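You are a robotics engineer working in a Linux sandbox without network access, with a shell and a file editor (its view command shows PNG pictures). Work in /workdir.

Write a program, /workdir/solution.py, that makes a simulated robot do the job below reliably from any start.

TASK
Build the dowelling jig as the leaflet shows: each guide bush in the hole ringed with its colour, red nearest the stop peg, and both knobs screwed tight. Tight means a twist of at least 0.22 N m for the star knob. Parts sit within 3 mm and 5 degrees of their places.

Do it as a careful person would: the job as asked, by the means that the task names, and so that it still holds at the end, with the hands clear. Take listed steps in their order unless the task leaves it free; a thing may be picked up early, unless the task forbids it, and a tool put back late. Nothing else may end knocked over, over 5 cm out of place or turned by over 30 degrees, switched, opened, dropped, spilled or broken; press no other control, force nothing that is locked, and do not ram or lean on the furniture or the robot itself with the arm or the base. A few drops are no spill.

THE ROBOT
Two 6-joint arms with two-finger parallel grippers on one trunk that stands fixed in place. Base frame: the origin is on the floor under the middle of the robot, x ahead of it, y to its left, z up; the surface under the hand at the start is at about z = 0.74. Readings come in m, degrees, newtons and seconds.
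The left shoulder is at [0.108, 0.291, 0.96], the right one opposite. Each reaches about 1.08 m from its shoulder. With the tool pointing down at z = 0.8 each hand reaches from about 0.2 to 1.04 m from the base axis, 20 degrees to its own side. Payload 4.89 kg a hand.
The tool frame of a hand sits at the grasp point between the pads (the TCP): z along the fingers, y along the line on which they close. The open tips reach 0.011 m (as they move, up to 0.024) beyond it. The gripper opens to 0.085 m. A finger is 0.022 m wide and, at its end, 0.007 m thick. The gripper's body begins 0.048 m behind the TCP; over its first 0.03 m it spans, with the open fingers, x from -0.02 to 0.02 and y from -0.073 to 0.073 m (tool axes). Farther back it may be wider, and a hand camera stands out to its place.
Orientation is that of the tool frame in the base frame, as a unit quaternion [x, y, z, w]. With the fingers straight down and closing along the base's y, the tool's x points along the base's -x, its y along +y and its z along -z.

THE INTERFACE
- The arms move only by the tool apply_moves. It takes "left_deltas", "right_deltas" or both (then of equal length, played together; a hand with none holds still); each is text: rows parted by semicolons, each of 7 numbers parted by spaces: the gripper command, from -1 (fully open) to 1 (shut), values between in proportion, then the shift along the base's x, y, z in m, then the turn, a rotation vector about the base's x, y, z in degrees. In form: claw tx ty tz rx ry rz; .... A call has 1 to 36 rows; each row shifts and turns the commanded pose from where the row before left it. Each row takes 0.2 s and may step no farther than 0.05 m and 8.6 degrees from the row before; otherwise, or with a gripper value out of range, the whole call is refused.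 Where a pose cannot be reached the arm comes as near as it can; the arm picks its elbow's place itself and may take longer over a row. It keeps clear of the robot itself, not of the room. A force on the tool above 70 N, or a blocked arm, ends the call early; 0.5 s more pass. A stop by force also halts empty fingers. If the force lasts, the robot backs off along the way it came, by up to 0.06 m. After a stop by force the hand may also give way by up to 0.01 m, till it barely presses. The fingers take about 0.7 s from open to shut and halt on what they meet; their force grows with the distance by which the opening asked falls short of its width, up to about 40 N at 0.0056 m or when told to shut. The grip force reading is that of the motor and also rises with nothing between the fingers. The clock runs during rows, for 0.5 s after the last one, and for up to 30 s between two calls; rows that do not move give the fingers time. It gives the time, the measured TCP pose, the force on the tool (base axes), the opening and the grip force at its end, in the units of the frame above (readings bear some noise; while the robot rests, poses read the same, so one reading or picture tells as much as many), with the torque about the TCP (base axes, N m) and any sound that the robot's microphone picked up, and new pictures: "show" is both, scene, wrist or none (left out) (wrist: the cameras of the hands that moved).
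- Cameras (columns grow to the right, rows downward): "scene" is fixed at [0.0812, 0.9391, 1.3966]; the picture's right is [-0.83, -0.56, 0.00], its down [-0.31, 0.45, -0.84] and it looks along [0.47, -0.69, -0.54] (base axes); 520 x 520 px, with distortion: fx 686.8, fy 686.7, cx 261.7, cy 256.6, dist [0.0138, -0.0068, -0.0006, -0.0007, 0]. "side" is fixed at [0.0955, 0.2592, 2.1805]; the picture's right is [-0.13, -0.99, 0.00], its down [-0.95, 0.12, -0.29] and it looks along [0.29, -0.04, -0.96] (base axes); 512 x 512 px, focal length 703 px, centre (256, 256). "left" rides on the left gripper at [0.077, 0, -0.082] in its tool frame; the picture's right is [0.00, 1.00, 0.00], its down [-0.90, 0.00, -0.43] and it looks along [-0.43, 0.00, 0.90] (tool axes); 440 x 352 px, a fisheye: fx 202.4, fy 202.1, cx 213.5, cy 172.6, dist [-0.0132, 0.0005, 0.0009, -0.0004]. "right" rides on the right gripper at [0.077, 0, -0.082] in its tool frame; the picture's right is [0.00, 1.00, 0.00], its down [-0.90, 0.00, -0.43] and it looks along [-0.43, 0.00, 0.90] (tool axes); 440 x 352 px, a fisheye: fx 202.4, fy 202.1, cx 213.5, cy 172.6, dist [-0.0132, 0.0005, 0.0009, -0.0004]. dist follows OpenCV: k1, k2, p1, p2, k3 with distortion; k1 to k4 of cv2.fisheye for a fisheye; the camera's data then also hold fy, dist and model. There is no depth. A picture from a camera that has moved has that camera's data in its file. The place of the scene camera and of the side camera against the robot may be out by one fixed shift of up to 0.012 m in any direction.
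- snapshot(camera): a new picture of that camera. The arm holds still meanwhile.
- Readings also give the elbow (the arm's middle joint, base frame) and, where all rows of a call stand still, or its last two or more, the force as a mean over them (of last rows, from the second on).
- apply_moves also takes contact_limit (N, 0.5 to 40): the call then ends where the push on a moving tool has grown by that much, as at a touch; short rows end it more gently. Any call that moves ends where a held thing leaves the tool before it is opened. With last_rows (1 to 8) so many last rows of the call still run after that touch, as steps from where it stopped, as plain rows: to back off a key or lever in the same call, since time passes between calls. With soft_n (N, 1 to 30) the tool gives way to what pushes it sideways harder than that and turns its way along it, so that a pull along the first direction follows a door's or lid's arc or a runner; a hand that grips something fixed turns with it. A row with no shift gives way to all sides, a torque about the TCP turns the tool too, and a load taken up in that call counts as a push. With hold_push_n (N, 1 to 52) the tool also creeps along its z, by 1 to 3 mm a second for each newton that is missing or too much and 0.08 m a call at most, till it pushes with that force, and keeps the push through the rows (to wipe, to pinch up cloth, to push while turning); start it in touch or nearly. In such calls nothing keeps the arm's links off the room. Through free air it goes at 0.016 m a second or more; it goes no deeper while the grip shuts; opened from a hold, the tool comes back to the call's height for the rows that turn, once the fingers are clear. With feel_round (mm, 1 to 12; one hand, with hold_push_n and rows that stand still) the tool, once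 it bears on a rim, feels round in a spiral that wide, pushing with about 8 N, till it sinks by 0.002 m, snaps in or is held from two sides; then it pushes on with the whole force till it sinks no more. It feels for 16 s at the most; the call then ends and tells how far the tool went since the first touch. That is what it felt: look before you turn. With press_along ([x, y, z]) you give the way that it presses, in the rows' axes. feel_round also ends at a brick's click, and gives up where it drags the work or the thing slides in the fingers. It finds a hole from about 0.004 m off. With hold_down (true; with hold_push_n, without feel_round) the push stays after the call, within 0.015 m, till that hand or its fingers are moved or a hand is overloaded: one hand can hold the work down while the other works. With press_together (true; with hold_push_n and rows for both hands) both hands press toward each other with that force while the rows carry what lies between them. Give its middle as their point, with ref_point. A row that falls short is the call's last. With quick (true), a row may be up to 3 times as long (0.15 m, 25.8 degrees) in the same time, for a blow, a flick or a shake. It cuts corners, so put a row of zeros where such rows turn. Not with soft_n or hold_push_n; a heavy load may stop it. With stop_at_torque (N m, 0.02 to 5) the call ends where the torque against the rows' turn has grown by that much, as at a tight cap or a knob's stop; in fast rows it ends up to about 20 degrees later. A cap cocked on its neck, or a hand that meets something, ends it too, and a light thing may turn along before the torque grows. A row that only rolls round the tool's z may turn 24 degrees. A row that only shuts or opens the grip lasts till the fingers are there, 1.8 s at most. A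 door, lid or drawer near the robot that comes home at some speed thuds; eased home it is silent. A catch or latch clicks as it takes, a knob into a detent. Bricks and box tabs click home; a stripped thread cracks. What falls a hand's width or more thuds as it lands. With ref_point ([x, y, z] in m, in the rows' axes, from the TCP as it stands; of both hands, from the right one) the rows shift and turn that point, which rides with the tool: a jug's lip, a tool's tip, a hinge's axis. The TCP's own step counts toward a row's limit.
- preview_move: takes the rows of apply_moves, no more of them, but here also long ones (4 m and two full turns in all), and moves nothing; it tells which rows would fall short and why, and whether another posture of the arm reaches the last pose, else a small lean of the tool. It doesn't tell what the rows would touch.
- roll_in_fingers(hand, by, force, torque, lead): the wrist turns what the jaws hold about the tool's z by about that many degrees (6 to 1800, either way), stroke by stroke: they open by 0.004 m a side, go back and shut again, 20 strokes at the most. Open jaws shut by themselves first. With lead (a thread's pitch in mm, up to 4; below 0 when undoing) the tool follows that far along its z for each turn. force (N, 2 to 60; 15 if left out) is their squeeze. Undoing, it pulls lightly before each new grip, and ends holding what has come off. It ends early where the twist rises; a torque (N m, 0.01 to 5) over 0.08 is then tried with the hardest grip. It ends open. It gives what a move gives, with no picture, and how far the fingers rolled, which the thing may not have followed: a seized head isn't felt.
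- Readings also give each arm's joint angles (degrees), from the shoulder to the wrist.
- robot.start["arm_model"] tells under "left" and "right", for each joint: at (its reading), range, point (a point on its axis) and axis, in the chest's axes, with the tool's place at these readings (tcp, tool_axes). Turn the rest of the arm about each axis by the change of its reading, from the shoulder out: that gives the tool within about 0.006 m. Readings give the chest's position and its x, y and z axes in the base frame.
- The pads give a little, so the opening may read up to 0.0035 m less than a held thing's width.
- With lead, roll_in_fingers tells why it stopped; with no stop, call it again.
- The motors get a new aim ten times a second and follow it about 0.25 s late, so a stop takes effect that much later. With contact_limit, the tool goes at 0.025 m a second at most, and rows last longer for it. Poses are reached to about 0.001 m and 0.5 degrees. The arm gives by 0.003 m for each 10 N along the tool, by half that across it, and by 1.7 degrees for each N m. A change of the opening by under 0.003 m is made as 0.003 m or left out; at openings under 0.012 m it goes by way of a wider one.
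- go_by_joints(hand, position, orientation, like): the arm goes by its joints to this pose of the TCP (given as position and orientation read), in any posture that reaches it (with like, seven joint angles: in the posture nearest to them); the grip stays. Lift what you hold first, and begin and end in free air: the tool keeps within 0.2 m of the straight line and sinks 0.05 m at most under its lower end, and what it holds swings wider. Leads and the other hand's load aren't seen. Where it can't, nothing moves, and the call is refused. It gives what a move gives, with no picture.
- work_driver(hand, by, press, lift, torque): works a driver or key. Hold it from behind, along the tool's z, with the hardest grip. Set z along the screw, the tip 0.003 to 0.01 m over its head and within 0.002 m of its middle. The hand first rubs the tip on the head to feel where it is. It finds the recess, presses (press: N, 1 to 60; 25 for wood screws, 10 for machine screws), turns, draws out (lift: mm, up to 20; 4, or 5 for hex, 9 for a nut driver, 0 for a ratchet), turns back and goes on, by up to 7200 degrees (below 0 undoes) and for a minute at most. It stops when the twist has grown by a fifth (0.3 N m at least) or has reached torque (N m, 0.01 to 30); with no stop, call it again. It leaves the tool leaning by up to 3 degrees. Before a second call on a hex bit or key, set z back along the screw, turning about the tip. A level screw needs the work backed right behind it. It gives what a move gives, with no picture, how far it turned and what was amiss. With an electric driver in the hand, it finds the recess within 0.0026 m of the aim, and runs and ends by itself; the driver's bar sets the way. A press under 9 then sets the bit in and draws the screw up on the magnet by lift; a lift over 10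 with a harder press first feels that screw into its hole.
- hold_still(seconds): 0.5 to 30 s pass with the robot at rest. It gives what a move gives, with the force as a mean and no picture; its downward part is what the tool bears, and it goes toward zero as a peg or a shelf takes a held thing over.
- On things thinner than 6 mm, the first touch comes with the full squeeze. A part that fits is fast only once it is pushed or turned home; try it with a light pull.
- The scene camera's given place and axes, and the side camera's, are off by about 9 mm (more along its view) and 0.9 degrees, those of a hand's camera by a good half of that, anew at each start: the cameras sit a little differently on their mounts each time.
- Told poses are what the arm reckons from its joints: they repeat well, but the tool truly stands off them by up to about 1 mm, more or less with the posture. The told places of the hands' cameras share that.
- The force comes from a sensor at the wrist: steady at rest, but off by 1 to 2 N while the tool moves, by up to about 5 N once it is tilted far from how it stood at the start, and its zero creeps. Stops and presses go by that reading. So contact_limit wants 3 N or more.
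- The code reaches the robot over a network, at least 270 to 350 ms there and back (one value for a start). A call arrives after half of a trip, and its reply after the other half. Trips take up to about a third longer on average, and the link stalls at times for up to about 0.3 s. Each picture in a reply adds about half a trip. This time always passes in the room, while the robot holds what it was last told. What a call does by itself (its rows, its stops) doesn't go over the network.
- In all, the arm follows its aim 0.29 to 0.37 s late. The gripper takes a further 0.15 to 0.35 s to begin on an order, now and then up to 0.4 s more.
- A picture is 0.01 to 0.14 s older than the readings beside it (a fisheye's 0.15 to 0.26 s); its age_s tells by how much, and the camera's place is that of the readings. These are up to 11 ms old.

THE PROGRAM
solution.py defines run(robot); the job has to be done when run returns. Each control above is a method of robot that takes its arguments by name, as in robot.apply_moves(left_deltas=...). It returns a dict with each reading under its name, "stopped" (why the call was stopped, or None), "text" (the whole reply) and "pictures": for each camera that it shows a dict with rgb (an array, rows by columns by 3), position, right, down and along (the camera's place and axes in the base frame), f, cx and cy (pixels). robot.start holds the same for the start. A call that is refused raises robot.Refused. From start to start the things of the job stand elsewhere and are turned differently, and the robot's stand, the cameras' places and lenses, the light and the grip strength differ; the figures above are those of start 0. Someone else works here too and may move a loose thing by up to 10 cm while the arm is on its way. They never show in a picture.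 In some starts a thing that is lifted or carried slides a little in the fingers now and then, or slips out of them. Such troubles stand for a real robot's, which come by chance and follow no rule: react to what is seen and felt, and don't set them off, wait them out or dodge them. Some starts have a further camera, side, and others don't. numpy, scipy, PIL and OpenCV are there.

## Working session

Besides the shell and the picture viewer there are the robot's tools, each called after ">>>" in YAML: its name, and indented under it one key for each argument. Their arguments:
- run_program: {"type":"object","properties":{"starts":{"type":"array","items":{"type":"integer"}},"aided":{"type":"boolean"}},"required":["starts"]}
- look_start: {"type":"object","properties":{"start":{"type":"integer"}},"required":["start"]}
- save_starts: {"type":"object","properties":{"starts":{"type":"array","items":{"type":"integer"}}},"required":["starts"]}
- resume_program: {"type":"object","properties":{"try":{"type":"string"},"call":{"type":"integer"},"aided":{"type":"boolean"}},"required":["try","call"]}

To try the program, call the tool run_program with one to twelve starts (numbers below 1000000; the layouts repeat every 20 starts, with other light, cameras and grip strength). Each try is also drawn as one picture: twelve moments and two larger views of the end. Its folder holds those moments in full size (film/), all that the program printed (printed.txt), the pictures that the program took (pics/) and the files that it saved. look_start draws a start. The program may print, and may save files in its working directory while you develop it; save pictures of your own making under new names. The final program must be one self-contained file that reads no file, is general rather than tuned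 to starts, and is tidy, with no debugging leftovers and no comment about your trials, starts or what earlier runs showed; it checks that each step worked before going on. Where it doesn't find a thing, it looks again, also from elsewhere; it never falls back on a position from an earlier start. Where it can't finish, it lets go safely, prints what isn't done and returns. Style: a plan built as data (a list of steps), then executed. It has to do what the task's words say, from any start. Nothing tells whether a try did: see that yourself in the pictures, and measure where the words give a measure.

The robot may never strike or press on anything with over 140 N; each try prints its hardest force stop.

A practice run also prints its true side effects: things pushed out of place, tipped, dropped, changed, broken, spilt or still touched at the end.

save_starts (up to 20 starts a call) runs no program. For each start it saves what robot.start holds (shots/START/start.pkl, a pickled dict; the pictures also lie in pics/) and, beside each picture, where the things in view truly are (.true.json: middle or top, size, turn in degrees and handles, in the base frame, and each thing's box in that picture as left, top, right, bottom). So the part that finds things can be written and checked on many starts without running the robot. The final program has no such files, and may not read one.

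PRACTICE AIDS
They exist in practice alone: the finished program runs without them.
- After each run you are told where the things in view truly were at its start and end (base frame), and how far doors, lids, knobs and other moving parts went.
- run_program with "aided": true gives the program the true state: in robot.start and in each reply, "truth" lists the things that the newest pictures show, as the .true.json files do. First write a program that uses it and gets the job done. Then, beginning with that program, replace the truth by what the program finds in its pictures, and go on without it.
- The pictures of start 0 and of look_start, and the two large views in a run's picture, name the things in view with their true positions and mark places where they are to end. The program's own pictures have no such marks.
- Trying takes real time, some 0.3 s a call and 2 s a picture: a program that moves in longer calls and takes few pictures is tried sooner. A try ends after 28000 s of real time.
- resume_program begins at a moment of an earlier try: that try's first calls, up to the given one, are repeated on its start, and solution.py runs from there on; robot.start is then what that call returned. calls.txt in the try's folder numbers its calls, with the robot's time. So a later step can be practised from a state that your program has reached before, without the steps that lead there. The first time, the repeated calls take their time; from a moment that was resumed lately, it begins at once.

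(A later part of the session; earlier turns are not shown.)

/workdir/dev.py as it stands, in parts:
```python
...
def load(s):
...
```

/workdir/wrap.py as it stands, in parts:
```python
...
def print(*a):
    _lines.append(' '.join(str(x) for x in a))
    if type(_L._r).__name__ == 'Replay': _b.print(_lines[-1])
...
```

```bash
cd /workdir; cat src/60_bench.py
```

```text
# ---------------------------------------------------------------- keeping track of the bench

TRAVEL_Z = 0.94
LEAFLET_LOOKS = [(0.50, 0.17, 1.04, 0, 35), (0.48, 0.32, 1.02, -20, 35), (0.46, 0.17, 0.98, 15, 45)]
SURVEY = [(0.42, 0.16, 0.95, 0), (0.42, 0.42, 0.95, 0), (0.55, 0.32, 0.88, 100), (0.60, 0.32, 0.88, 0),
          (0.55, 0.32, 0.88, -100), (0.60, 0.14, 0.95, 0), (0.78, 0.14, 0.95, 0), (0.80, 0.42, 0.95, 0)]
SECOND_SURVEY = [(0.66, 0.46, 0.92, 50), (0.36, 0.36, 0.92, 100), (0.36, 0.20, 0.92, -60), (0.68, 0.22, 0.92, -60)]
FINDING_ORDER = [BASE, BAR, FENCE, RED, YELLOW, BLUE, WASHER, SPACER, KNOB, PEG]
CLEAR_LEAD, MOST_MISFIT = 0.15, 0.6


def gap_to(tool, opening, cloud):
    """The distance from a hand to the nearest of some points; below 0 where one lies inside it."""
    points = carry(invert(tool), cloud[np.linalg.norm(cloud - tool[:3, 3], axis=1) < 0.25])
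    boxes = hand_boxes(opening)
    beyond = np.maximum(boxes[:, :1] - points, points - boxes[:, 1:])
    return np.min(np.linalg.norm(beyond.clip(0), axis=-1) + beyond.max(-1).clip(None, 0), initial=0.1)


def unperched(kind):
    return FLAT_WASHER if kind is WASHER else kind


class Bench:
    """What stands on the table and where, and the ways over it."""

    def __init__(self, rig):
        self.rig = rig
        self.leaflet = self.base = None
        self.racks, self.loose, self.fitted = [], [], []
        self.failed_grips = []

    def things(self, but=None):
        return [thing for thing in [self.leaflet, self.base] + self.racks + self.loose + self.fitted
                if thing and thing is not but]

    def arm_for(self, point):
        return self.rig.left if point[1] > 0 else self.rig.right

    def cramped(self, arm, pose, margin):
        """Whether the hand or its load would come within a margin of the leaflet or of the wall behind it."""
        load = carry(pose, arm.load.cloud()[::5] if arm.load else np.zeros((1, 3)))
        farthest = max(pose[0, 3] + max(0.085, 0.115 * pose[0, 0]), load[:, 0].max())
        return (farthest + margin > self.leaflet.pose[0, 3] + WALL_BEHIND_LEAFLET or self.leaflet.contains(load, margin)
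                or gap_to(pose, arm.asked_opening, self.leaflet.cloud()[::3]) < margin)

    def drawn_back(self, arm, pose):
        """The pose, drawn back toward the robot until it has room."""
        while any(self.cramped(arm, shift(x=-back) @ pose, 0.035) for back in (0, 0.1, 0.2)) and pose[0, 3] > 0.35:
            pose = shift(x=-0.02) @ pose
        return pose

    def route(self, arm, goal):
        """Waypoints up, across and down to a pose, round the leaflet where need be."""
        ends = [at_height(pose, max(pose[2, 3], TRAVEL_Z)) for pose in (arm.pose, goal)]
        for limit in (1.2, 0.7, 0.62, 0.54, 0.46):
            across = [shift(x=min(0, limit - pose[0, 3])) @ pose for pose in ends]
            if not any(self.cramped(arm, pose, 0.02) for pose in arm.line(*across)[:-1]):
                break
        waypoints = [arm.pose]
        for pose in (ends[0], *across, ends[1], goal):
            if distance(pose, waypoints[-1]) > 0.1 * MM or np.abs(turn_between(pose, waypoints[-1])).max() > 0.01:
                waypoints.append(pose)
        return waypoints[1:]

    def park(self, arm):
        if distance(arm.pose, arm.parked) > 0.01:
            arm.go(*self.route(arm, arm.parked))

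    def look_from(self, arm, pose):
        self.park(arm.other)
        return arm.look(*self.route(arm, pose))

    def look_with_both(self, x, y, z, yaw, pitch=0):
        poses = {arm: hand_pose(x, arm.sign * y, z, arm.sign * yaw, pitch) for arm in self.rig.arms}
        if self.leaflet:
            poses = {arm: self.drawn_back(arm, pose) for arm, pose in poses.items()}
        self.rig.move({arm: arm.way([pose]) for arm, pose in poses.items()}, rest=3, show='wrist')
        return [arm.view() for arm in self.rig.arms]

    def look_closely(self, point, z, yaws=(-50, 50), arm=None):
        """Views of a point from different sides."""
        arm = arm or self.arm_for(point)
        poses = [hand_pose(*point[:2], z, yaw) @ shift(x=-0.02) for yaw in yaws]
        if arm.heading(arm.pose)[1] > 0:
            poses.reverse()
        return [self.look_from(arm, self.drawn_back(arm, pose)) for pose in poses]

    def candidates(self, kind, count, views, anywhere):
        """Where a kind of part may be: as parts are laid out, or anywhere, which takes in the tops of other things."""
        places = [(kind, None)]
        if anywhere:
            decks = [self.base] + self.racks + [thing for thing in self.fitted + self.loose if thing.kind is BAR]
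            places += [(unperched(kind), deck) for deck in decks + [None] * (kind.perch > 0)]
        fits = [fit for sought, deck in places for fit in search(sought, views, self.rig.table, self.things(), count, deck)]
        return sorted(fits, key=lambda fit: -fit.match)

    def find(self, kind, count, views, anywhere=False):
        """Up to so many parts of a kind. Doubtful places get a closer look, which is added to the views."""
        fits = self.candidates(kind, count, views, anywhere)
        weakest = fits[count - 1].match if len(fits) >= count else 0
        rivals = [fit for fit in fits[:count + 2] if fit.match > max(weakest - CLEAR_LEAD, kind.least_match / 2)]
        print(kind.name, [(round(float(f.match), 2), f.middle / MM, round(lean_of(f.pose))) for f in rivals])  # DEV
        unsure = len(rivals) > count or weakest < kind.least_match
        doubtful = [fit for fit in rivals if unsure and fit.match < weakest + CLEAR_LEAD or anywhere or lean_of(fit.pose) > 20]
        if doubtful:
            for fit in doubtful:
                views += self.look_closely(fit.middle, max(0.87, fit.middle[2] + 0.1), (-75, 75))
            fits = self.candidates(kind, count, views, anywhere)
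            print('  again', [(round(float(f.match), 2), f.middle / MM, round(lean_of(f.pose))) for f in fits[:count + 1]])  # DEV
        return [fit for fit in fits[:count] if fit.match > kind.least_match]

    def find_all(self, kind, count, views, anywhere=False):
        for stations in ([], SECOND_SURVEY):
            for station in stations:
                views += self.look_from_both(*station)
            found = self.find(kind, count, views, anywhere)
            if len(found) == count:
                return found
        raise Trouble(f'no {kind.name} is to be seen')

    def look_from_both(self, *station):
        for arm in self.rig.arms:
            if arm.sign * arm.pose[1, 3] < 0.13 or arm.pose[2, 3] < 0.91:
                self.park(arm)
        return self.look_with_both(*station)

    def sight_leaflet(self):
        """Looks ahead until the leaflet is seen, and gives the pair of views that show it."""
        for station in LEAFLET_LOOKS:
            pair = self.look_with_both(*station)
            self.leaflet = find_leaflet(pair)
            if self.leaflet:
                return pair
        raise Trouble('no leaflet is to be seen')

    def line_up_cameras(self):
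        """Looks the table over until its pattern tells how the hand cameras sit, and gives the pairs of views."""
        pairs = []
        for stations in (SURVEY, SECOND_SURVEY):
            pairs += [self.look_with_both(*station) for station in stations]
            (self.rig.left.mount, self.rig.right.mount), misfits = zip(*map(calibrate, zip(*pairs)))
            print('misfits', misfits)  # DEV
            if max(misfits) < MOST_MISFIT:
                return pairs
        raise Trouble('the cameras could not be lined up')

    def survey(self, kinds):
        """Finds the leaflet, the table, the base, the racks and these parts."""
        views = []
        for pair in [self.sight_leaflet()] + self.line_up_cameras():
            for arm, view in zip(self.rig.arms, pair):
                view.remount(arm.mount)
                views.append(view)
        self.leaflet = fit_leaflet(self.leaflet.pose, views)
        self.rig.table = np.minimum(table_top(views), (self.leaflet.pose[0, 3] + WALL_BEHIND_LEAFLET - 0.11, np.inf)).astype(np.float32)
        print('leaflet', self.leaflet.match, self.leaflet.pose[:3, 3], self.rig.table.ravel())  # DEV
        for view in views:
            view.refer_to(self.rig.table)
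        self.base, = self.find_all(BASE, 1, views)
        for kind in FINDING_ORDER[1:]:
            if kind is WASHER:
                blocks = find_racks(views, self.rig.table, self.things())
                self.racks = [block for block in blocks if block.middle[0] < self.leaflet.pose[0, 3] + 0.05]
            self.loose += self.find_all(kind, kinds.count(kind), views)

    def find_again(self, thing):
        """Looks for a lost thing near its last place, all over the table, and over its seat if it was on the jig."""
        def promise(fit):
            failures = sum(np.linalg.norm(tool[:2, 3] - fit.middle[:2]) < 0.02 for tool in self.failed_grips)
            return fit.match - 0.1 * failures - CLEAR_LEAD * ramp(np.linalg.norm(fit.middle - thing.middle), 0, 0.3)

        self.loose = [other for other in self.loose if other is not thing]
        kind = WASHER if thing.kind is FLAT_WASHER else thing.kind
        views = self.look_closely(thing.middle, 0.96)
        views += [view for x, y, _, yaw in SURVEY for view in self.look_from_both(x, y, 0.95, yaw)]
        found = self.find(kind, 2, views, anywhere=True)
        if any(other.contains(thing.cloud(), 2 * MM) for other in [self.base] + self.fitted):
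            near = self.look_closely(thing.middle, 0.92, (-75, 75))
            raised = [Thing(unperched(kind), shift(z=z * MM) @ thing.pose) for z in range(0, 25, 6)]
            fits = [follow(guess, near, self.things(), rise=3, tip=2) for guess in raised]
            found += [fit for fit in fits if fit.match > kind.least_match]
        self.loose.append(max(found or self.find_all(kind, 1, views, anywhere=True), key=promise))

    def jig(self):
        """The base with what has been fitted to it, as one thing."""
        parts = [Thing(part.kind, invert(self.base.pose) @ part.pose) for part in self.fitted]
        return Thing(replace(BASE, paint='any', parts=parts), self.base.pose)

    def move_jig(self, motion):
        for thing in [self.base] + self.fitted:
            thing.pose = motion @ thing.pose

    def sight_jig(self, views, blockers=(), ends=False):
        """Follows the jig, and tells whether it was seen, if asked with its ends and not only its long sides.

        A faint sighting counts only if it shows no change.
        """
        jig, blockers = self.jig(), [self.leaflet, *self.racks, *self.loose, *blockers]
        seen = follow(jig, views, blockers)
        moved = np.linalg.norm(seen.cloud() - jig.cloud(), axis=1).max()
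        print(f'  jig {seen.match:.2f}', (seen.middle - jig.middle)[:2] / MM, round(wrap(yaw_of(seen.pose) - yaw_of(jig.pose)), 2), edge_match(jig.kind, seen.pose, views, blockers, facing=[seen.pose[:3, 0]]))  # DEV
        if seen.match < (0.2 if moved < 2.5 * MM else 0.4):
            return False
        if ends and edge_match(jig.kind, seen.pose, views, blockers, facing=[seen.pose[:3, 0]])[0] < 0.25:
            return False
        self.move_jig(seen.pose @ invert(jig.pose))
        return True

    def find_jig(self):
        """Looks for the jig with an empty hand, from high up and from three sides."""
        jig, holder = self.jig(), self.rig.holder
        views = self.look_closely(jig.middle, 1.0, (-60, 0, 60), holder and holder.other)
        known = [self.leaflet] + self.racks + self.loose
        fits = [follow(jig, views, known)] + search(jig.kind, views, self.rig.table, known, 1)
        seen = max(fits, key=lambda fit: fit.match)
        print(f'  find_jig {seen.match:.2f}', (seen.middle - jig.middle)[:2] / MM, round(wrap(yaw_of(seen.pose) - yaw_of(jig.pose)), 2), np.array([f.match for f in fits]))  # DEV
        if seen.match < 0.25:
            raise Trouble('the jig is not to be seen')
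        self.move_jig(seen.pose @ invert(jig.pose))
```

```bash
cd /workdir; cat src/70_steps.py src/80_plan.py
```

```text
# ---------------------------------------------------------------- picking up

MEETING = (0.48, 0.0, 0.93)
TIPPED = 60


@dataclass(eq=False)
class Hold:
    """The tool's pose in a part's frame, what the fingers span there, and a cost for being second best."""
    pose: np.ndarray
    width: float
    cost: float = 0.0


def hold_at(spot, width, depth=0.0, cost=0.0):
    """The hold that comes down a spot's z axis until the finger tips are so deep."""
    return Hold(spot @ shift(z=tip_reach(width) - depth) @ DOWN, width, cost)


def top_holds(kind, tips):
    """The holds from which a part can be put in place, with the finger tips at this height of it."""
    if kind.long:
        return [hold_at(turn(Z, end) @ shift(-offset * MM, 0, tips), kind.width, cost=0.02 * rank)
                for rank, offset in enumerate((25, 35, 12, -10)) for end in (0, 180)]
    spans = {yaw: max(kind.width, np.ptp(kind.solids[0].corners @ turn(Z, yaw)[:2, 1]))
             for yaw in range(0, 360, kind.period // 2 or 15)}
    return [hold_at(turn(Z, yaw) @ shift(z=tips), span, cost=(span - kind.width) / (3 * MM)) for yaw, span in spans.items()]


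def tipped_holds(part):
    """The holds on a part that lies on its side or top which leave room for the other hand."""
    kind, lying = part.kind, lean_of(part.pose) < 135
    facing = turn(X, -90 if lying else 180)
    if kind.long:
        width = kind.deck - kind.stem if lying else kind.width
        return [hold_at(shift(x * MM, 0, kind.middle[2]) @ facing @ turn(Z, yaw), width, depth * MM, 0.4 * (abs(x) > 45) + 0.3 * (depth < 9))
                for x in (-97, -45, 45, 97) for yaw in (0, 180) for depth in (9, 1)[not lying:]]
    spot = shift(z=kind.stem - (13 if lying else 2) * MM) @ facing
    return [hold_at(spot @ turn(Z, yaw), 2 * kind.solids[-1].corners.max(), (kind.width / 2 - 3 * MM) * lying)
            for yaw in range(-90, 270, 180 if lying else 30)]


def crowding(tool, opening, things):
    """A cost that grows steeply as the hand comes near to things, or would meet the table."""
    gaps = np.array([gap_to(tool, opening, thing.cloud()) - 0.012 * (thing.kind is LEAFLET) for thing in things])
    lowest = tool[2, 3] + (hand_boxes(opening) * tool[2, :3]).min(1).sum(1).min()
    return np.exp(-gaps / (4 * MM)).sum() + max(TABLE - lowest, 0) / MM


def awkwardness(arm, tool):
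    """A cost for the wrist's roll and for reaching over to the other arm's side."""
    roll, across = abs(arm.heading(tool)[1]), -arm.sign * tool[1, 3]
    return 0.05 * (roll / 180) ** 2 + 0.5 * max(across, 0) + 100 * (roll > 163) + 100 * (across > 0.28)


def cheapest(options):
    return min(options, key=lambda option: option[0])


def best_seat(bench, step, arm, hold):
    """Of the part's right poses on the jig, the one that suits this arm and hold best, after its cost."""
    options = []
    for yaw in range(0, 360, step.kind.period if step.kind.long else 15):
        seat = bench.base.pose @ step.seat @ turn(Z, yaw)
        tool = shift(z=step.short) @ seat @ hold
        options.append((crowding(tool, step.kind.width + SPARE, bench.things()) + awkwardness(arm, tool), seat))
    return cheapest(options)


def best_meeting(giver, kind, hold):
    """How to hand over a part so held: the cost, the part's pose in the air, and the other hand's hold on it.

    Hands that face each other meet higher up and aslant, which keeps both wrists bent.
    """
    angle = lean_of(hold @ DOWN)
    place = shift(*MEETING) @ flat_pose(0, 0, 0.12 * (angle > 135), 25 * giver.sign * (angle > 135))
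    taking, facing = (place @ turn(X, sign * giver.sign * angle / 2) @ DOWN for sign in (1, -1))
    options = []
    for top in top_holds(kind, max(kind.grip_z, kind.stem + MM)):
        giving = taking @ invert(top.pose) @ hold
        askew = 1 - giving[:3, 2] @ facing[:3, 2]
        apart = abs(top.pose[0, 3] - hold[0, 3]) if kind.long else 0.07
        roll = abs(giver.heading(giving)[1])
        cost = 200 * askew + (roll / 180) ** 2 + 20 * abs(apart - 0.07) + 100 * (roll > 135 or apart < 0.06)
        options.append((cost + top.cost, taking @ invert(top.pose), top))
    return cheapest(options)


def choose_hold(bench, step, part):
    """The arm, hold and opening, within reach, that keep farthest from everything else, now and later."""
    kind, tipped = part.kind, lean_of(part.pose) > TIPPED
    foot = np.r_[part.middle[:2], part.cloud()[:, 2].min()]
    around = [thing for thing in bench.things(but=part) if not thing.contains(foot, 2 * MM + kind.perch)]
    options = []
    for hold in tipped_holds(part) if tipped else top_holds(kind, kind.grip_z):
        tool = part.pose @ hold.pose
        now, opening = cheapest([(crowding(tool, hold.width + spare, around) + 0.15 * (spare < SPARE), hold.width + spare)
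                                 for spare in (SPARE, SPARE / 2)])
        now += sum(distance(tool, failed) < 5 * MM and np.linalg.norm(turn_between(tool, failed)) < 40 for failed in bench.failed_grips)
        for arm in bench.rig.arms:
            if tipped:
                later = best_meeting(arm, kind, hold.pose)[0]
            else:
                later = best_seat(bench, step, arm, hold.pose)[0] if kind.long else 0
            options.append((hold.cost + now + awkwardness(arm, tool) + 10 * bench.cramped(arm, tool, 0) + later, arm, hold, opening))
    for cost, arm, hold, opening in sorted(options, key=lambda option: option[0]):
        print(f'  hold cost {cost:.2f}', arm.side, round(arm.heading(part.pose @ hold.pose)[1]), hold.pose[:3, 3] / MM, round(opening / MM))  # DEV
        bench.park(arm.other)
        if arm.reaches(bench.route(arm, shift(x=-0.005, z=-0.005) @ part.pose @ hold.pose)):
            return arm, hold, opening
    raise Lost(part, 'is out of reach')


def nearest_twin(thing, pose):
    """Of the poses in which a thing looks the same, the one nearest to a pose."""
    skew = yaw_of(invert(pose) @ thing.pose)
    return thing.pose @ turn(Z, (wrap(skew, thing.kind.period) if thing.kind.period else 0) - skew)


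def take_hold(bench, step):
    """Comes down on a part for a step, looking twice on the way, and grips it."""
    seat = carry(bench.base.pose, step.seat[:3, 3])
    parts = [thing for thing in bench.loose if thing.kind.name == step.kind.name]
    part = min(parts, key=lambda thing: np.linalg.norm(thing.middle - seat))
    arm, hold, arm.asked_opening = choose_hold(bench, step, part)
    clear = part.cloud()[:, 2].max() + 5 * MM - carry(part.pose @ hold.pose, tip_reach(hold.width) * Z)[2]
    for look, back in ((partial(bench.look_from, arm), clear + 0.05), (arm.look, clear)):
        seen = follow(part, [look(part.pose @ hold.pose @ shift(z=-back))], bench.things(but=part))
        print(f'  seen {seen.match:.2f}', (seen.middle - part.middle)[:2] / MM, round(lean_of(seen.pose)))  # DEV
        if seen.match < part.kind.least_match * (0.6 if np.linalg.norm(seen.middle - part.middle) < 2 * MM else 1):
            raise Lost(part, 'is not where it was')
        part.pose = nearest_twin(seen, part.pose)
    tool = part.pose @ hold.pose
    arm.go(tool, stride=0.004, contact_limit=5)
    note('at', (invert(tool) @ arm.pose)[:3, 3] / MM, arm.rig.reading['stopped'])  # DEV
    miss = carry(invert(arm.pose), tool[:3, 3])
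    if np.linalg.norm(miss) > 3 * MM or not arm.grip(Thing(part.kind, shift(*miss * (1, 0, 1)) @ invert(hold.pose)), hold.width):
        bench.failed_grips.append(tool)
        raise Lost(part, 'could not be gripped')
    bench.loose.remove(part)


def lift(arm):
    part = arm.held
    if arm.go(shift(z=0.02) @ arm.pose, stride=0.005, rest=0, contact_limit=8):
        arm.release()
        raise Lost(part, 'does not come free')


def sight_load(arm, view):
    """Measures how the part lies in the fingers, and tells how well it showed. A short one slides only along them."""
    kind, axes = arm.load.kind, view.tool[:3, :3]
    view.held = []
    way, slides = axes[:, 0 if kind.long else 2], np.arange(-7, 7.1, 0.5) * MM
    matches = edge_match(kind, arm.held.pose, [view], [], np.outer(slides, way), width=2.0, facing=[way])
    guess = shift(*way * slides[np.argmax(matches * ramp(np.abs(slides), 40 * MM, 0))]) @ arm.held.pose
    freedom, reaches = ((2, 0.4, 1.5, 0.3, 3, 1), (5, 3, 2, 1.5)) if kind.long else ((0.5, 0.4, 2.5, 0.3, 0.5, 3), (2, 1.5, 1.5))
    seen = refine(kind, guess, [view], [], freedom, axes, reaches)
    load = Thing(kind, invert(view.tool) @ seen.pose)
    print(f'  load {seen.match:.2f}', (load.middle - arm.load.middle) / MM, turn_between(arm.load.pose, load.pose), arm.opening)  # DEV
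    if seen.match > kind.least_match:
        arm.load = load
    view.held = [arm.held]
    return seen.match


def hand_over(bench, giver):
    """Passes a tipped part to the other hand, which takes it from its top."""
    taker, kind = giver.other, giver.load.kind
    _, in_air, top = best_meeting(giver, kind, invert(giver.load.pose))
    sight_load(giver, bench.look_from(giver, in_air @ invert(giver.load.pose)))
    taking = giver.held.pose @ top.pose
    taker.asked_opening = top.width + SPARE
    taker.go(*bench.route(taker, taking @ shift(z=-0.1)), taking @ shift(z=-0.04), show='wrist')  # DEV show
    taker.go(taking, stride=0.004, contact_limit=5, show='both')  # DEV show
    note('meet', (invert(taking) @ taker.pose)[:3, 3] / MM, turn_between(taking, taker.pose), bench.rig.reading['stopped'], giver.read('joint angles'), taker.read('joint angles'))  # DEV
    taken = distance(taker.pose, taking) < 3 * MM and taker.grip(Thing(kind, invert(top.pose)), top.width)
    if taken:
        giver.release()
    empty = giver if taken else taker
    empty.go(empty.pose @ shift(z=-0.1), stride=0.02)
    if not taken or taker.opening > top.width + 0.6 * MM:
        raise Misheld(f'the {kind.name} was not handed over squarely')


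# ---------------------------------------------------------------- putting in place

KNOB_TORQUE, THREAD_PITCH = 0.35, 1.25
MOST_SLIDE, SEAT_TOLERANCE, LEAST_LOAD_MATCH = 9 * MM, 3 * MM, 0.33


def line_up(bench, step, arm):
    """Sights the part and the jig, brings the part just over its place, and tells its pose there."""
    on_base = invert(bench.base.pose) @ best_seat(bench, step, arm, invert(arm.load.pose))[1]
    hover = bench.base.pose @ shift(y=-on_base[1, 3]) @ on_base @ invert(arm.load.pose)
    views = [bench.look_from(arm, at_height(hover, TRAVEL_Z))]
    first_match = sight_load(arm, views[0])
    if not bench.sight_jig(views, ends=not step.kind.long):
        bench.find_jig()
        views = []
    views.append(bench.look_from(arm, shift(z=step.entry + 0.015) @ bench.base.pose @ on_base @ invert(arm.load.pose)))
    last_match = sight_load(arm, views[-1])
    if last_match < min(LEAST_LOAD_MATCH, 0.7 * first_match) or max(first_match, last_match) < LEAST_LOAD_MATCH:
        raise Misheld(f'the {step.name} has shifted in the fingers')
    if not bench.sight_jig(views):
        raise Misfit('the jig is not where it was')
    seat = bench.base.pose @ on_base
    arm.go(shift(z=step.entry + 4 * MM) @ seat @ invert(arm.load.pose), stride=0.01, rest=2)
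    return seat


def height_over(arm, seat):
    return arm.held.pose[2, 3] - seat[2, 3]


def note(*words):  # DEV
    print('  ' + ' '.join(str(word)[:70] for word in words))  # DEV


def report(arm, seat, what):  # DEV
    off = invert(seat) @ arm.pose @ arm.load.pose  # DEV
    print(f'  {what}', off[:3, 3] / MM, turn_between(np.eye(4), off), arm.read('force'), arm.read('wrist_torque')[2], arm.opening, [l[:14] + l[44:80] for l in arm.rig.reading['text'].split('\n') if not l.startswith(('left', 'right', 't:', 'chest', 'truth'))])  # DEV


def lower(step, arm, seat):
    """Lowers the part toward its seat for as long as it gets on, and tells how high over it it is then."""
    goal, before = step.short or -1.5 * MM, np.inf
    while goal + MM < height_over(arm, seat) < before - MM:
        before = height_over(arm, seat)
        arm.go(shift(z=goal - before) @ arm.pose, stride=0.003, contact_limit=6)
        report(arm, seat, 'lowered')  # DEV
    return height_over(arm, seat)


def enter(step, arm, seat):
    """Lowers the part into its hole or over its stud, feeling for the way if it meets the rim, as one end of a long part may."""
    if lower(step, arm, seat) > (SEAT_TOLERANCE if step.kind.long else step.entry - 4 * MM):
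        arm.go(rest=3, hold_push_n=10, feel_round=4)
        report(arm, seat, 'felt')  # DEV
        found = 'held from two sides' in arm.rig.reading['text']
        if lower(step, arm, seat) > step.entry - (0 if found else 4 * MM):
            raise Misfit(f'the {step.name} does not go in')


def press_home(step, arm, seat):
    enter(step, arm, seat)
    for force in (12, 28):
        arm.go(rest=10, hold_push_n=force)
        report(arm, seat, 'pushed')  # DEV
        if height_over(arm, seat) < 1.5 * MM:
            break
    if height_over(arm, seat) > MOST_SLIDE:
        raise Misfit(f'the {step.name} does not go home')
    arm.release()


def slip_on(step, arm, seat):
    enter(step, arm, seat)
    arm.release()


def tighten(arm):
    """Rolls a knob in the fingers until it is tight."""
    for _ in range(4):
        text = arm.rig.call('roll_in_fingers', hand=arm.side, by=1800, force=15, torque=KNOB_TORQUE, lead=THREAD_PITCH)['text']
        note('rolled', arm.pose[:3, 3] / MM, [l for l in text.split('\n') if not l.startswith(('left', 'right', 't:', 'chest', 'truth'))][-1:], text.split('rolled')[1][:7])  # DEV
        arm.asked_opening = arm.opening
        if 'torque asked for' in text or 'nothing' in text:
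            break
    return 'torque asked for' in text


def screw_tight(step, arm, seat):
    if height_over(arm, seat) > step.entry - 4 * MM:
        enter(step, arm, seat)
    arm.load = None
    if not tighten(arm):
        raise Lost(Thing(step.kind, seat), 'does not come tight')


def check_seated(bench, step, arm):
    """Looks from two sides whether the part sits in its place, and from two more before it judges that it does not."""
    part = Thing(step.kind, bench.base.pose @ step.seat)
    for z, yaws in ((0.92, (-50, 50)), (0.9, (-100, 0, 100))):
        views = bench.look_closely(part.middle, z, yaws, arm)
        if not bench.sight_jig(views, [part], ends=not step.kind.long):
            bench.find_jig()
        part.pose = bench.base.pose @ step.seat
        seen = follow(part, views, bench.things(), rise=3, tip=0.5)
        ends = [part.kind.middle + x * part.kind.long * X for x in (-0.1, 0.1)]
        offsets = carry(seen.pose, ends) - carry(part.pose, ends)
        off = np.linalg.norm(np.maximum(offsets, offsets * (1, 1, 0.5)), axis=1).max()
        print(f'  placed {seen.match:.2f}', (invert(part.pose) @ seen.pose)[:3, 3] / MM, f'{off / MM:.1f}')  # DEV
        if seen.match > 0.22 and off < SEAT_TOLERANCE:
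            spin = yaw_of(invert(part.pose) @ seen.pose) if part.kind is KNOB else 0
            return bench.fitted.append(Thing(part.kind, part.pose @ turn(Z, spin)))
    raise Lost(part, 'does not sit in its place')


def put_away(bench, arm):
    """Sets what the hand holds down on the nearest free piece of the table, and gives it as it was let go."""
    upright = flat_pose(0, 0, 0, 90) @ DOWN
    drop = TABLE - carry(upright, arm.load.cloud())[:, 2].min()
    options = []
    for spot in ground_grid((0.42, 0.72, -0.45, 0.46), 0.03, max(drop, TABLE + tip_reach(arm.opening) + MM)).reshape(-1, 3):
        tool = shift(*spot) @ upright
        taken = any(thing.contains(carry(tool, arm.load.cloud()[::3]), 0.02) for thing in bench.things())
        options.append((100 * taken + crowding(tool, arm.opening + SPARE, bench.things()) + awkwardness(arm, tool)
                        + distance(tool, arm.pose), tool))
    tool = cheapest(options)[1]
    bench.park(arm.other)
    arm.go(*bench.route(arm, shift(z=0.02) @ tool))
    arm.go(tool, stride=0.003, contact_limit=5)
    arm.go(rest=8, hold_push_n=5)
    part = arm.held
    arm.release()
    return part


# ---------------------------------------------------------------- the plan

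ATTEMPTS = 9


@dataclass(eq=False)
class Step:
    """A part, its seat on the base, and how it is put there.

    entry: how far over its seat the part first meets its hole or stud.
    short: how far over its seat it is let go, where the fingers cannot follow it down.
    """
    name: str
    kind: Kind
    action: callable
    seat: np.ndarray
    entry: float
    short: float = 0.0


def in_hole(kind, x, y, z):
    return Step(kind.name, kind, press_home, shift(x * MM, y * MM, z * MM - kind.stem), kind.stem)


def on_stud(name, kind, action, x, z, short=0):
    return Step(name, kind, action, shift(x * MM, STUD_Y * MM, z * MM), (STUD_TOP - z) * MM, short * MM)


BAR_Z = BASE_TOP + SPACER_HEIGHT
BAR_TOP = BAR_Z + BAR_HEIGHT
STUDS = {'first': -STUD_X, 'second': STUD_X}

PLAN = [
    in_hole(PEG, PEG_X, PEG_Y, BASE_TOP),
    in_hole(FENCE, 0, FENCE_Y, BASE_TOP),
    *(on_stud(f'{which} spacer', SPACER, slip_on, x, BASE_TOP, short=4) for which, x in STUDS.items()),
    on_stud('guide bar', BAR, press_home, 0, BAR_Z),
    *(in_hole(kind, RINGS[kind.paint][0], STUD_Y, BAR_TOP) for kind in (RED, YELLOW, BLUE)),
    *(on_stud(f'{which} washer', WASHER, slip_on, x, BAR_TOP, short=7) for which, x in STUDS.items()),
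    *(on_stud(f'{which} knob', KNOB, screw_tight, x, BAR_TOP + WASHER_HEIGHT) for which, x in STUDS.items()),
]


def put_in(bench, step):
    """Takes a step's part, or goes on with it if it is in a hand, and puts it in its place. Tells which arm did."""
    rig = bench.rig
    if not rig.holder:
        take_hold(bench, step)
        seat = bench.base.pose @ step.seat
        if step.kind is KNOB and distance(rig.holder.held.pose, seat) < step.entry - 4 * MM:
            arm = rig.holder
            screw_tight(step, arm, seat)
            return arm
        lift(rig.holder)
    if lean_of(DOWN @ rig.holder.load.pose) > TIPPED:
        hand_over(bench, rig.holder)
    arm = rig.holder
    step.action(step, arm, line_up(bench, step, arm))
    return arm


def carry_out(bench, step):
    """Does a step and checks it.

    A lost part is looked for. If a part fails to go in the jig is looked for, and the second time the part is gripped anew.
    """
    lost, placed_by, misfits = None, None, 0
    for _ in range(ATTEMPTS):
        try:
            if misfits >= 2:
                lost, misfits = put_away(bench, bench.rig.holder), 0
            elif misfits:
                bench.find_jig()
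            if lost:
                bench.find_again(lost)
                lost = None
            placed_by = placed_by or put_in(bench, step)
            return check_seated(bench, step, placed_by)
        except Trouble as trouble:
            print(f'Trouble: {trouble}.')
            misfits += {Misfit: 1, Misheld: 2}.get(type(trouble), 0)
            if isinstance(trouble, Lost):
                lost, placed_by, misfits = trouble.thing, None, 0
    raise Trouble(f'the {step.name} could not be fitted')


def run(robot):
    bench, to_do = Bench(Rig(robot)), list(PLAN)
    try:
        bench.survey([step.kind for step in PLAN])
        while to_do:
            print(to_do[0].name.upper(), len(robot.log), bench.rig.reading['t'])  # DEV
            carry_out(bench, to_do[0])
            to_do.pop(0)
    except (Trouble, robot.Refused) as trouble:
        print(f'Stopped, as {trouble}.')
    try:
        while bench.rig.holder:
            put_away(bench, bench.rig.holder)
        for arm in bench.rig.arms:
            bench.park(arm)
    except (Trouble, robot.Refused) as trouble:
        print(f'The hands could not be cleared, as {trouble}.')
    print('Not done: ' + ', '.join(step.name for step in to_do) if to_do else 'The jig is built.')
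```

```bash
cd /workdir; cat t29.py; cat wrap.py; cat build.sh buildd.sh buildc.sh; cat chaos2.py; python3 t29.py 013 014 016 021
```

```text
import pickle,glob,sys,numpy as np
for f in sorted(sum((glob.glob(f'/workdir/runs/{p}*/log.pkl') for p in sys.argv[1:]),[])):
    L=pickle.load(open(f,'rb')); out=[]; me=999
    for i,(n,k,r) in enumerate(L):
        if n=='apply_moves':
            for h in('left','right'): me=min(me,r[h+'_joint angles'][3])
            ls=[l for l in r['text'].split('\n') if 'short' in l and not l.startswith('truth')]
            if ls: out.append((i,ls[0],r))
    print(f[14:26],'min elbow',me,len(out),[(i,l[:5],) for i,l,r in out][:12])
    if out: i,l,r=out[0]; print('    ',l[:260],r['stopped'],r['left_position'],r['right_position'])


# ---- dev wrapper
import pickle as _pickle, traceback as _tb
np.set_printoptions(precision=2, suppress=True, linewidth=170)
class _Logged:
    def __init__(s, robot):
        s._r, s.start, s.Refused, s.log = robot, robot.start, robot.Refused, [('start', {}, s._slim(robot.start))]
        s.truth = robot.start.get('truth')
    def _slim(s, r):
        r = dict(r)
        r['pictures'] = {k: dict(p, rgb=cv2.imencode('.png', p['rgb'])[1]) for k, p in (r.get('pictures') or {}).items() if k in ('left', 'right')}
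        return r
    def __getattr__(s, name):
        def f(**kw):
            r = getattr(s._r, name)(**kw)
            s.log.append((name, kw, s._slim(r)))
            return r
        return f
import builtins as _b
_lines = []
def print(*a):
    _lines.append(' '.join(str(x) for x in a))
    if type(_L._r).__name__ == 'Replay': _b.print(_lines[-1])
_run = run
def run(robot):
    global _L
    _L = _Logged(robot)
    try: _run(_L)
    except Exception: print(_tb.format_exc())
    finally:
        if type(robot).__name__ == 'Replay': return
        open('out.txt', 'w').write('\n'.join(_lines) + '\n'); _b.print(' | '.join([l for l in _lines[:-1] if l.startswith(('Trouble','Stopped','The hands'))]+[_lines[-1][-300:]]))
        _pickle.dump(_L.log, open('log.pkl', 'wb'))
cd /workdir; cat src/[0-9]*.py wrap.py > solution.py; python3 -c "import solution"
cat src/[0-9]*.py > solution.py; echo "CHAOS = $1" >> solution.py; cat chaos2.py wrap.py >> solution.py; python3 -c "import solution"
cd /workdir; cat src/[0-9]*.py wrap.py chaos.py > solution.py; echo "CHAOS = $1" >> solution.py; python3 -c "import solution"


# ---- dev: drop practice during whole jobs
import random as _rnd
_line_up, _done = line_up, set()
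def _truth(name):
    for _, _, r in _L.log[::-1]:
        c = [(np.array(t['centre']) / MM, t['tilt']) for t in r.get('truth', []) if name.split()[-1] in t['name'] and name.split()[0] in t['name']] if r['pictures'] else []
        if c: return c
_find_again = Bench.find_again
def _fa(self, thing):
    _find_again(self, thing); part = self.loose[-1]
    print('FOUND', part.kind.name, round(part.match, 2), part.middle / MM, round(lean_of(part.pose)), 'true', _truth(part.kind.name))
Bench.find_again = _fa
def line_up(bench, step, arm):
    rng = _rnd.Random(int(bench.rig.robot.start['left_position'][0] * 1e4) * 100 + PLAN.index(step))
    if step not in _done and rng.random() < CHAOS:
        _done.add(step)
        seat = best_seat(bench, step, arm, invert(arm.load.pose))[1]
        bench.park(arm.other)
        poses = arm.way(bench.route(arm, at_height(seat @ invert(arm.load.pose), TRAVEL_Z)))
        n = rng.randint(2, len(poses) + 2)
        bench.rig.move({arm: poses[:n]})
        part = arm.held; arm.load = None; arm.set_opening(0.06); arm.set_opening(0)
        raise Lost(part, f'was let fall at {part.middle / MM}')
    return _line_up(bench, step, arm)
013_start101 min elbow 46.0 0 []
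013_start103 min elbow 66.6 0 []
013_start104 min elbow 62.4 0 []
013_start105 min elbow 45.5 0 []
013_start106 min elbow 59.2 0 []
013_start107 min elbow 12.3 0 []
013_start110 min elbow 56.3 0 []
013_start113 min elbow 61.3 0 []
014_start108 min elbow 37.8 0 []
014_start112 min elbow 61.9 0 []
014_start114 min elbow 66.5 0 []
014_start115 min elbow 61.1 0 []
014_start116 min elbow 33.4 0 []
014_start117 min elbow 51.3 0 []
014_start118 min elbow 61.9 0 []
014_start119 min elbow 19.7 0 []
014_start126 min elbow 58.6 0 []
016_start129 min elbow 37.3 8 [(184, 'right'), (186, 'right'), (192, 'right'), (194, 'right'), (247, 'right'), (249, 'right'), (256, 'right'), (258, 'right')]
     right hand out of reach, approached as far as the arm can: row 1 (row 1: the arm can't take that pose from this posture; short by 0.007 m and 2.0 degrees) None [0.4804, 0.0016, 1.0504] [0.4143, -0.1526, 1.0479]
016_start134 min elbow 66.5 18 [(260, 'left '), (262, 'left '), (268, 'left '), (270, 'left '), (272, 'left '), (274, 'left '), (280, 'left '), (282, 'left '), (287, 'left '), (289, 'left '), (291, 'left '), (293, 'left ')]
     left hand out of reach, approached as far as the arm can: row 1 (row 1: the arm can't take that pose from this posture; short by 0.007 m and 2.0 degrees) None [0.4155, 0.1527, 1.0476] [0.4804, 0.0014, 1.0506]
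016_start135 min elbow 36.0 6 [(224, 'right'), (255, 'right'), (257, 'right'), (265, 'right'), (267, 'right'), (270, 'right')]
     right hand out of reach, approached as far as the arm can: row 1 (row 1: the arm can't take that pose from this posture; short by 0.007 m and 2.0 degrees) None [0.4816, 0.0012, 1.0511] [0.4175, -0.1509, 1.0475]
016_start138 min elbow 62.0 29 [(335, 'left '), (337, 'left '), (344, 'left '), (346, 'left '), (348, 'left '), (350, 'left '), (356, 'left '), (358, 'left '), (363, 'left '), (365, 'left '), (367, 'left '), (369, 'left ')]
     left hand out of reach, approached as far as the arm can: row 1 (row 1: the arm can't take that pose from this posture; short by 0.007 m and 2.0 degrees) None [0.4162, 0.1523, 1.0479] [0.4791, 0.0035, 1.0506]
021_start123 min elbow 56.6 0 []
021_start131 min elbow 1.1 17 [(39, 'right'), (58, 'right'), (62, 'right'), (63, 'right'), (81, 'right'), (83, 'right'), (94, 'right'), (95, 'right'), (96, 'right'), (123, 'left '), (124, 'left '), (220, 'right')]
     right hand out of reach, approached as far as the arm can: row 19 (row 19: joint 3 at its end (1 is at the shoulder); short by 0.005 m and 0.0 degrees) None [0.4003, 0.4798, 0.9999] [0.7179, 0.162, 0.9986]
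```

```bash
cd /workdir; python3 - <<'E'
import pickle,glob
s=pickle.load(open(sorted(glob.glob('shots/*/start.pkl'))[0],'rb'))
import pprint
pprint.pprint(s['arm_model'])
print([k for k in s])
E
ls runs | tail -30
```

```text
{'left': {'at': [-20.39, 7.68, 0.0, 92.83, 100.5, 90.02, -20.38],
          'axis': [[0.0, 0.0, -1.0],
                   [-0.3484, 0.9374, 0.0],
                   [0.0, 0.0, 0.0],
                   [-0.3484, 0.9374, 0.0],
                   [0.3484, -0.9374, 0.0],
                   [0.9374, 0.3484, -0.0003],
                   [0.0004, -0.0003, 1.0]],
          'point': [[0.06, 0.42, 0.0],
                    [0.1081, 0.2906, 0.0],
                    [0.1081, 0.2906, 0.0],
                    [0.1157, 0.4332, 0.4212],
                    [0.477, 0.5675, 0.3497],
                    [0.5212, 0.4484, 0.3497],
                    [0.6149, 0.4833, 0.2496]],
          'range': [[-170.0, 170.0],
                    [-95.0, 112.0],
                    [0.0, 0.0],
                    [2.0, 164.0],
                    [-66.0, 273.0],
                    [-170.0, 170.0],
                    [-175.0, 175.0]],
          'slides': [False, False, False, False, False, False, False],
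          'tcp': [0.6148, 0.4833, 0.1076],
          'tool_axes': [[-1.0, -0.0002, 0.0004],
                        [-0.0002, 1.0, 0.0003],
                        [-0.0004, 0.0003, -1.0]]},
 'right': {'at': [14.04, 8.24, 0.0, 103.69, 111.93, 89.98, 14.02],
           'axis': [[0.0, 0.0, 1.0],
                    [-0.2427, 0.9701, 0.0],
                    [0.0, 0.0, 0.0],
                    [-0.2427, 0.9701, 0.0],
                    [0.2427, -0.9701, 0.0],
                    [-0.9701, -0.2427, -0.0001],
                    [0.0, 0.0003, -1.0]],
           'point': [[0.06, -0.42, 0.0],
                     [0.0265, -0.2861, 0.0],
                     [0.0265, -0.2861, 0.0],
                     [0.1174, -0.3984, 0.4206],
                     [0.4701, -0.3102, 0.2742],
                     [0.4393, -0.187, 0.2742],
                     [0.5363, -0.1627, 0.1742]],
           'range': [[-170.0, 170.0],
                     [-95.0, 112.0],
                     [0.0, 0.0],
                     [2.0, 164.0],
                     [-66.0, 273.0],
                     [-170.0, 170.0],
                     [-175.0, 175.0]],
           'slides': [False, False, False, False, False, False, False],
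           'tcp': [0.5363, -0.1626, 0.0322],
           'tool_axes': [[-1.0, -0.0004, 0.0],
                         [-0.0004, 1.0, 0.0003],
                         [0.0, 0.0003, -1.0]]}}
['stopped', 'text', 't', 'left_position', 'left_orientation', 'left_force', 'left_wrist_torque', 'left_grip_width', 'left_grasp_force', 'left_joint angles', 'left_elbow', 'right_position', 'right_orientation', 'right_force', 'right_wrist_torque', 'right_grip_width', 'right_grasp_force', 'right_joint angles', 'right_elbow', 'chest position', 'chest axes', 'pictures', 'arm_model']
013_start103
013_start104
013_start105
013_start106
013_start107
013_start110
013_start113
014_start108
014_start112
014_start114
014_start115
014_start116
014_start117
014_start118
014_start119
014_start126
015_start127
015_start128
016_start129
016_start134
016_start135
016_start138
017_start122
017_start138
018_start138
019_start138
020_start123
020_start131
021_start123
021_start131
```

```bash
cd /workdir; ls shots | tr '\n' ' '; ls shots/0 shots/0/pics 2>/dev/null; cat tools_truth.py | head -40; python3 - <<'E'
import pickle,glob,numpy as np
for f in sorted(glob.glob('shots/*/start.pkl'))[:40]:
    s=pickle.load(open(f,'rb'))
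    print(f, s['chest position'], s['arm_model']['left']['point'][0], s['left_position'], s['right_position'])
E
```

```text
0 1 10 11 12 13 14 15 16 17 18 19 2 3 4 5 6 7 8 9 shots/0:
pics
start.pkl

shots/0/pics:
000_left.json
000_left.png
000_left.true.json
000_right.json
000_right.png
000_right.true.json
000_scene.json
000_scene.png
000_scene.true.json
000_side.json
000_side.png
000_side.true.json
import json,glob,pickle
def truth(s):
    out=[]
    for c in ['side','scene','left','right']:
        try: d=json.load(open(f'/workdir/shots/{s}/pics/000_{c}.true.json'))
        except FileNotFoundError: continue
        for t in d['things']:
            if not any(o['name']==t['name'] and o['centre']==t['centre'] for o in out): out.append(t)
    return out
if __name__=='__main__':
  for s in range(20):
    d=pickle.load(open(f'shots/{s}/start.pkl','rb'))
    print('---',s,list(d['pictures']),d['left_position'],d['right_position'],d['chest position'])
    for t in sorted(truth(s),key=lambda t:t['name']):
        print('  ',t['name'],t['centre'],t['size'],t['yaw'],t['tilt'],t['foot_top_z'], {k:v for k,v in t.items() if k not in('name','centre','size','yaw','tilt','foot_top_z','box')} or '')
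shots/0/start.pkl [0.0, 0.0001, 0.9599] [0.06, 0.42, 0.0] [0.6149, 0.4834, 1.0676] [0.5362, -0.1624, 0.9923]
shots/1/start.pkl [-0.0001, -0.0002, 0.96] [0.06, 0.42, 0.0] [0.5565, 0.2382, 1.0868] [0.5881, -0.2542, 1.0769]
shots/10/start.pkl [-0.0, -0.0, 0.9599] [0.06, 0.42, 0.0] [0.547, 0.1216, 1.073] [0.7188, -0.3207, 0.9871]
shots/11/start.pkl [-0.0001, 0.0002, 0.96] [0.06, 0.42, 0.0] [0.512, 0.3423, 1.0087] [0.5512, -0.1012, 1.0778]
shots/12/start.pkl [0.0001, 0.0001, 0.9602] [0.06, 0.42, 0.0] [0.6007, 0.2302, 1.054] [0.6797, -0.2989, 0.9926]
shots/13/start.pkl [-0.0001, -0.0001, 0.96] [0.06, 0.42, 0.0] [0.5589, 0.2135, 1.0435] [0.5202, -0.2094, 1.0499]
shots/14/start.pkl [0.0, -0.0, 0.96] [0.06, 0.42, 0.0] [0.65, 0.3803, 1.078] [0.655, -0.174, 0.9972]
shots/15/start.pkl [0.0001, 0.0, 0.9598] [0.06, 0.42, 0.0] [0.6617, 0.2389, 1.0382] [0.601, -0.3456, 1.0234]
shots/16/start.pkl [-0.0001, -0.0, 0.9599] [0.06, 0.42, 0.0] [0.5812, 0.3024, 1.0208] [0.5303, -0.182, 1.0772]
shots/17/start.pkl [0.0001, 0.0, 0.9599] [0.06, 0.42, 0.0] [0.6919, 0.3204, 1.0471] [0.6577, -0.3533, 0.9875]
shots/18/start.pkl [-0.0001, -0.0001, 0.96] [0.06, 0.42, 0.0] [0.5998, 0.2273, 1.0422] [0.6472, -0.2459, 1.0]
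shots/19/start.pkl [-0.0001, -0.0001, 0.9601] [0.06, 0.42, 0.0] [0.5168, 0.2179, 1.0302] [0.6308, -0.2745, 1.0201]
shots/2/start.pkl [-0.0, -0.0, 0.9601] [0.06, 0.42, 0.0] [0.638, 0.2278, 0.9986] [0.6843, -0.3718, 1.0092]
shots/3/start.pkl [-0.0002, 0.0, 0.96] [0.06, 0.42, 0.0] [0.5319, 0.1762, 1.0034] [0.6492, -0.3159, 0.9889]
shots/4/start.pkl [-0.0001, 0.0001, 0.9603] [0.06, 0.42, 0.0] [0.5492, 0.1124, 1.0782] [0.5085, -0.3503, 1.0011]
shots/5/start.pkl [-0.0001, 0.0002, 0.9599] [0.06, 0.42, 0.0] [0.5189, 0.2123, 1.0316] [0.6906, -0.4, 1.0179]
shots/6/start.pkl [-0.0001, -0.0001, 0.96] [0.06, 0.42, 0.0] [0.5188, 0.2128, 1.0541] [0.5511, -0.2871, 1.0284]
shots/7/start.pkl [0.0001, 0.0001, 0.96] [0.06, 0.42, 0.0] [0.4908, 0.4018, 0.9895] [0.6008, -0.092, 0.9932]
shots/8/start.pkl [0.0001, -0.0, 0.9598] [0.06, 0.42, 0.0] [0.5831, 0.2116, 0.988] [0.6007, -0.2995, 1.0459]
shots/9/start.pkl [-0.0, 0.0001, 0.9601] [0.06, 0.42, 0.0] [0.5372, 0.158, 1.0276] [0.6802, -0.4364, 1.0204]
```

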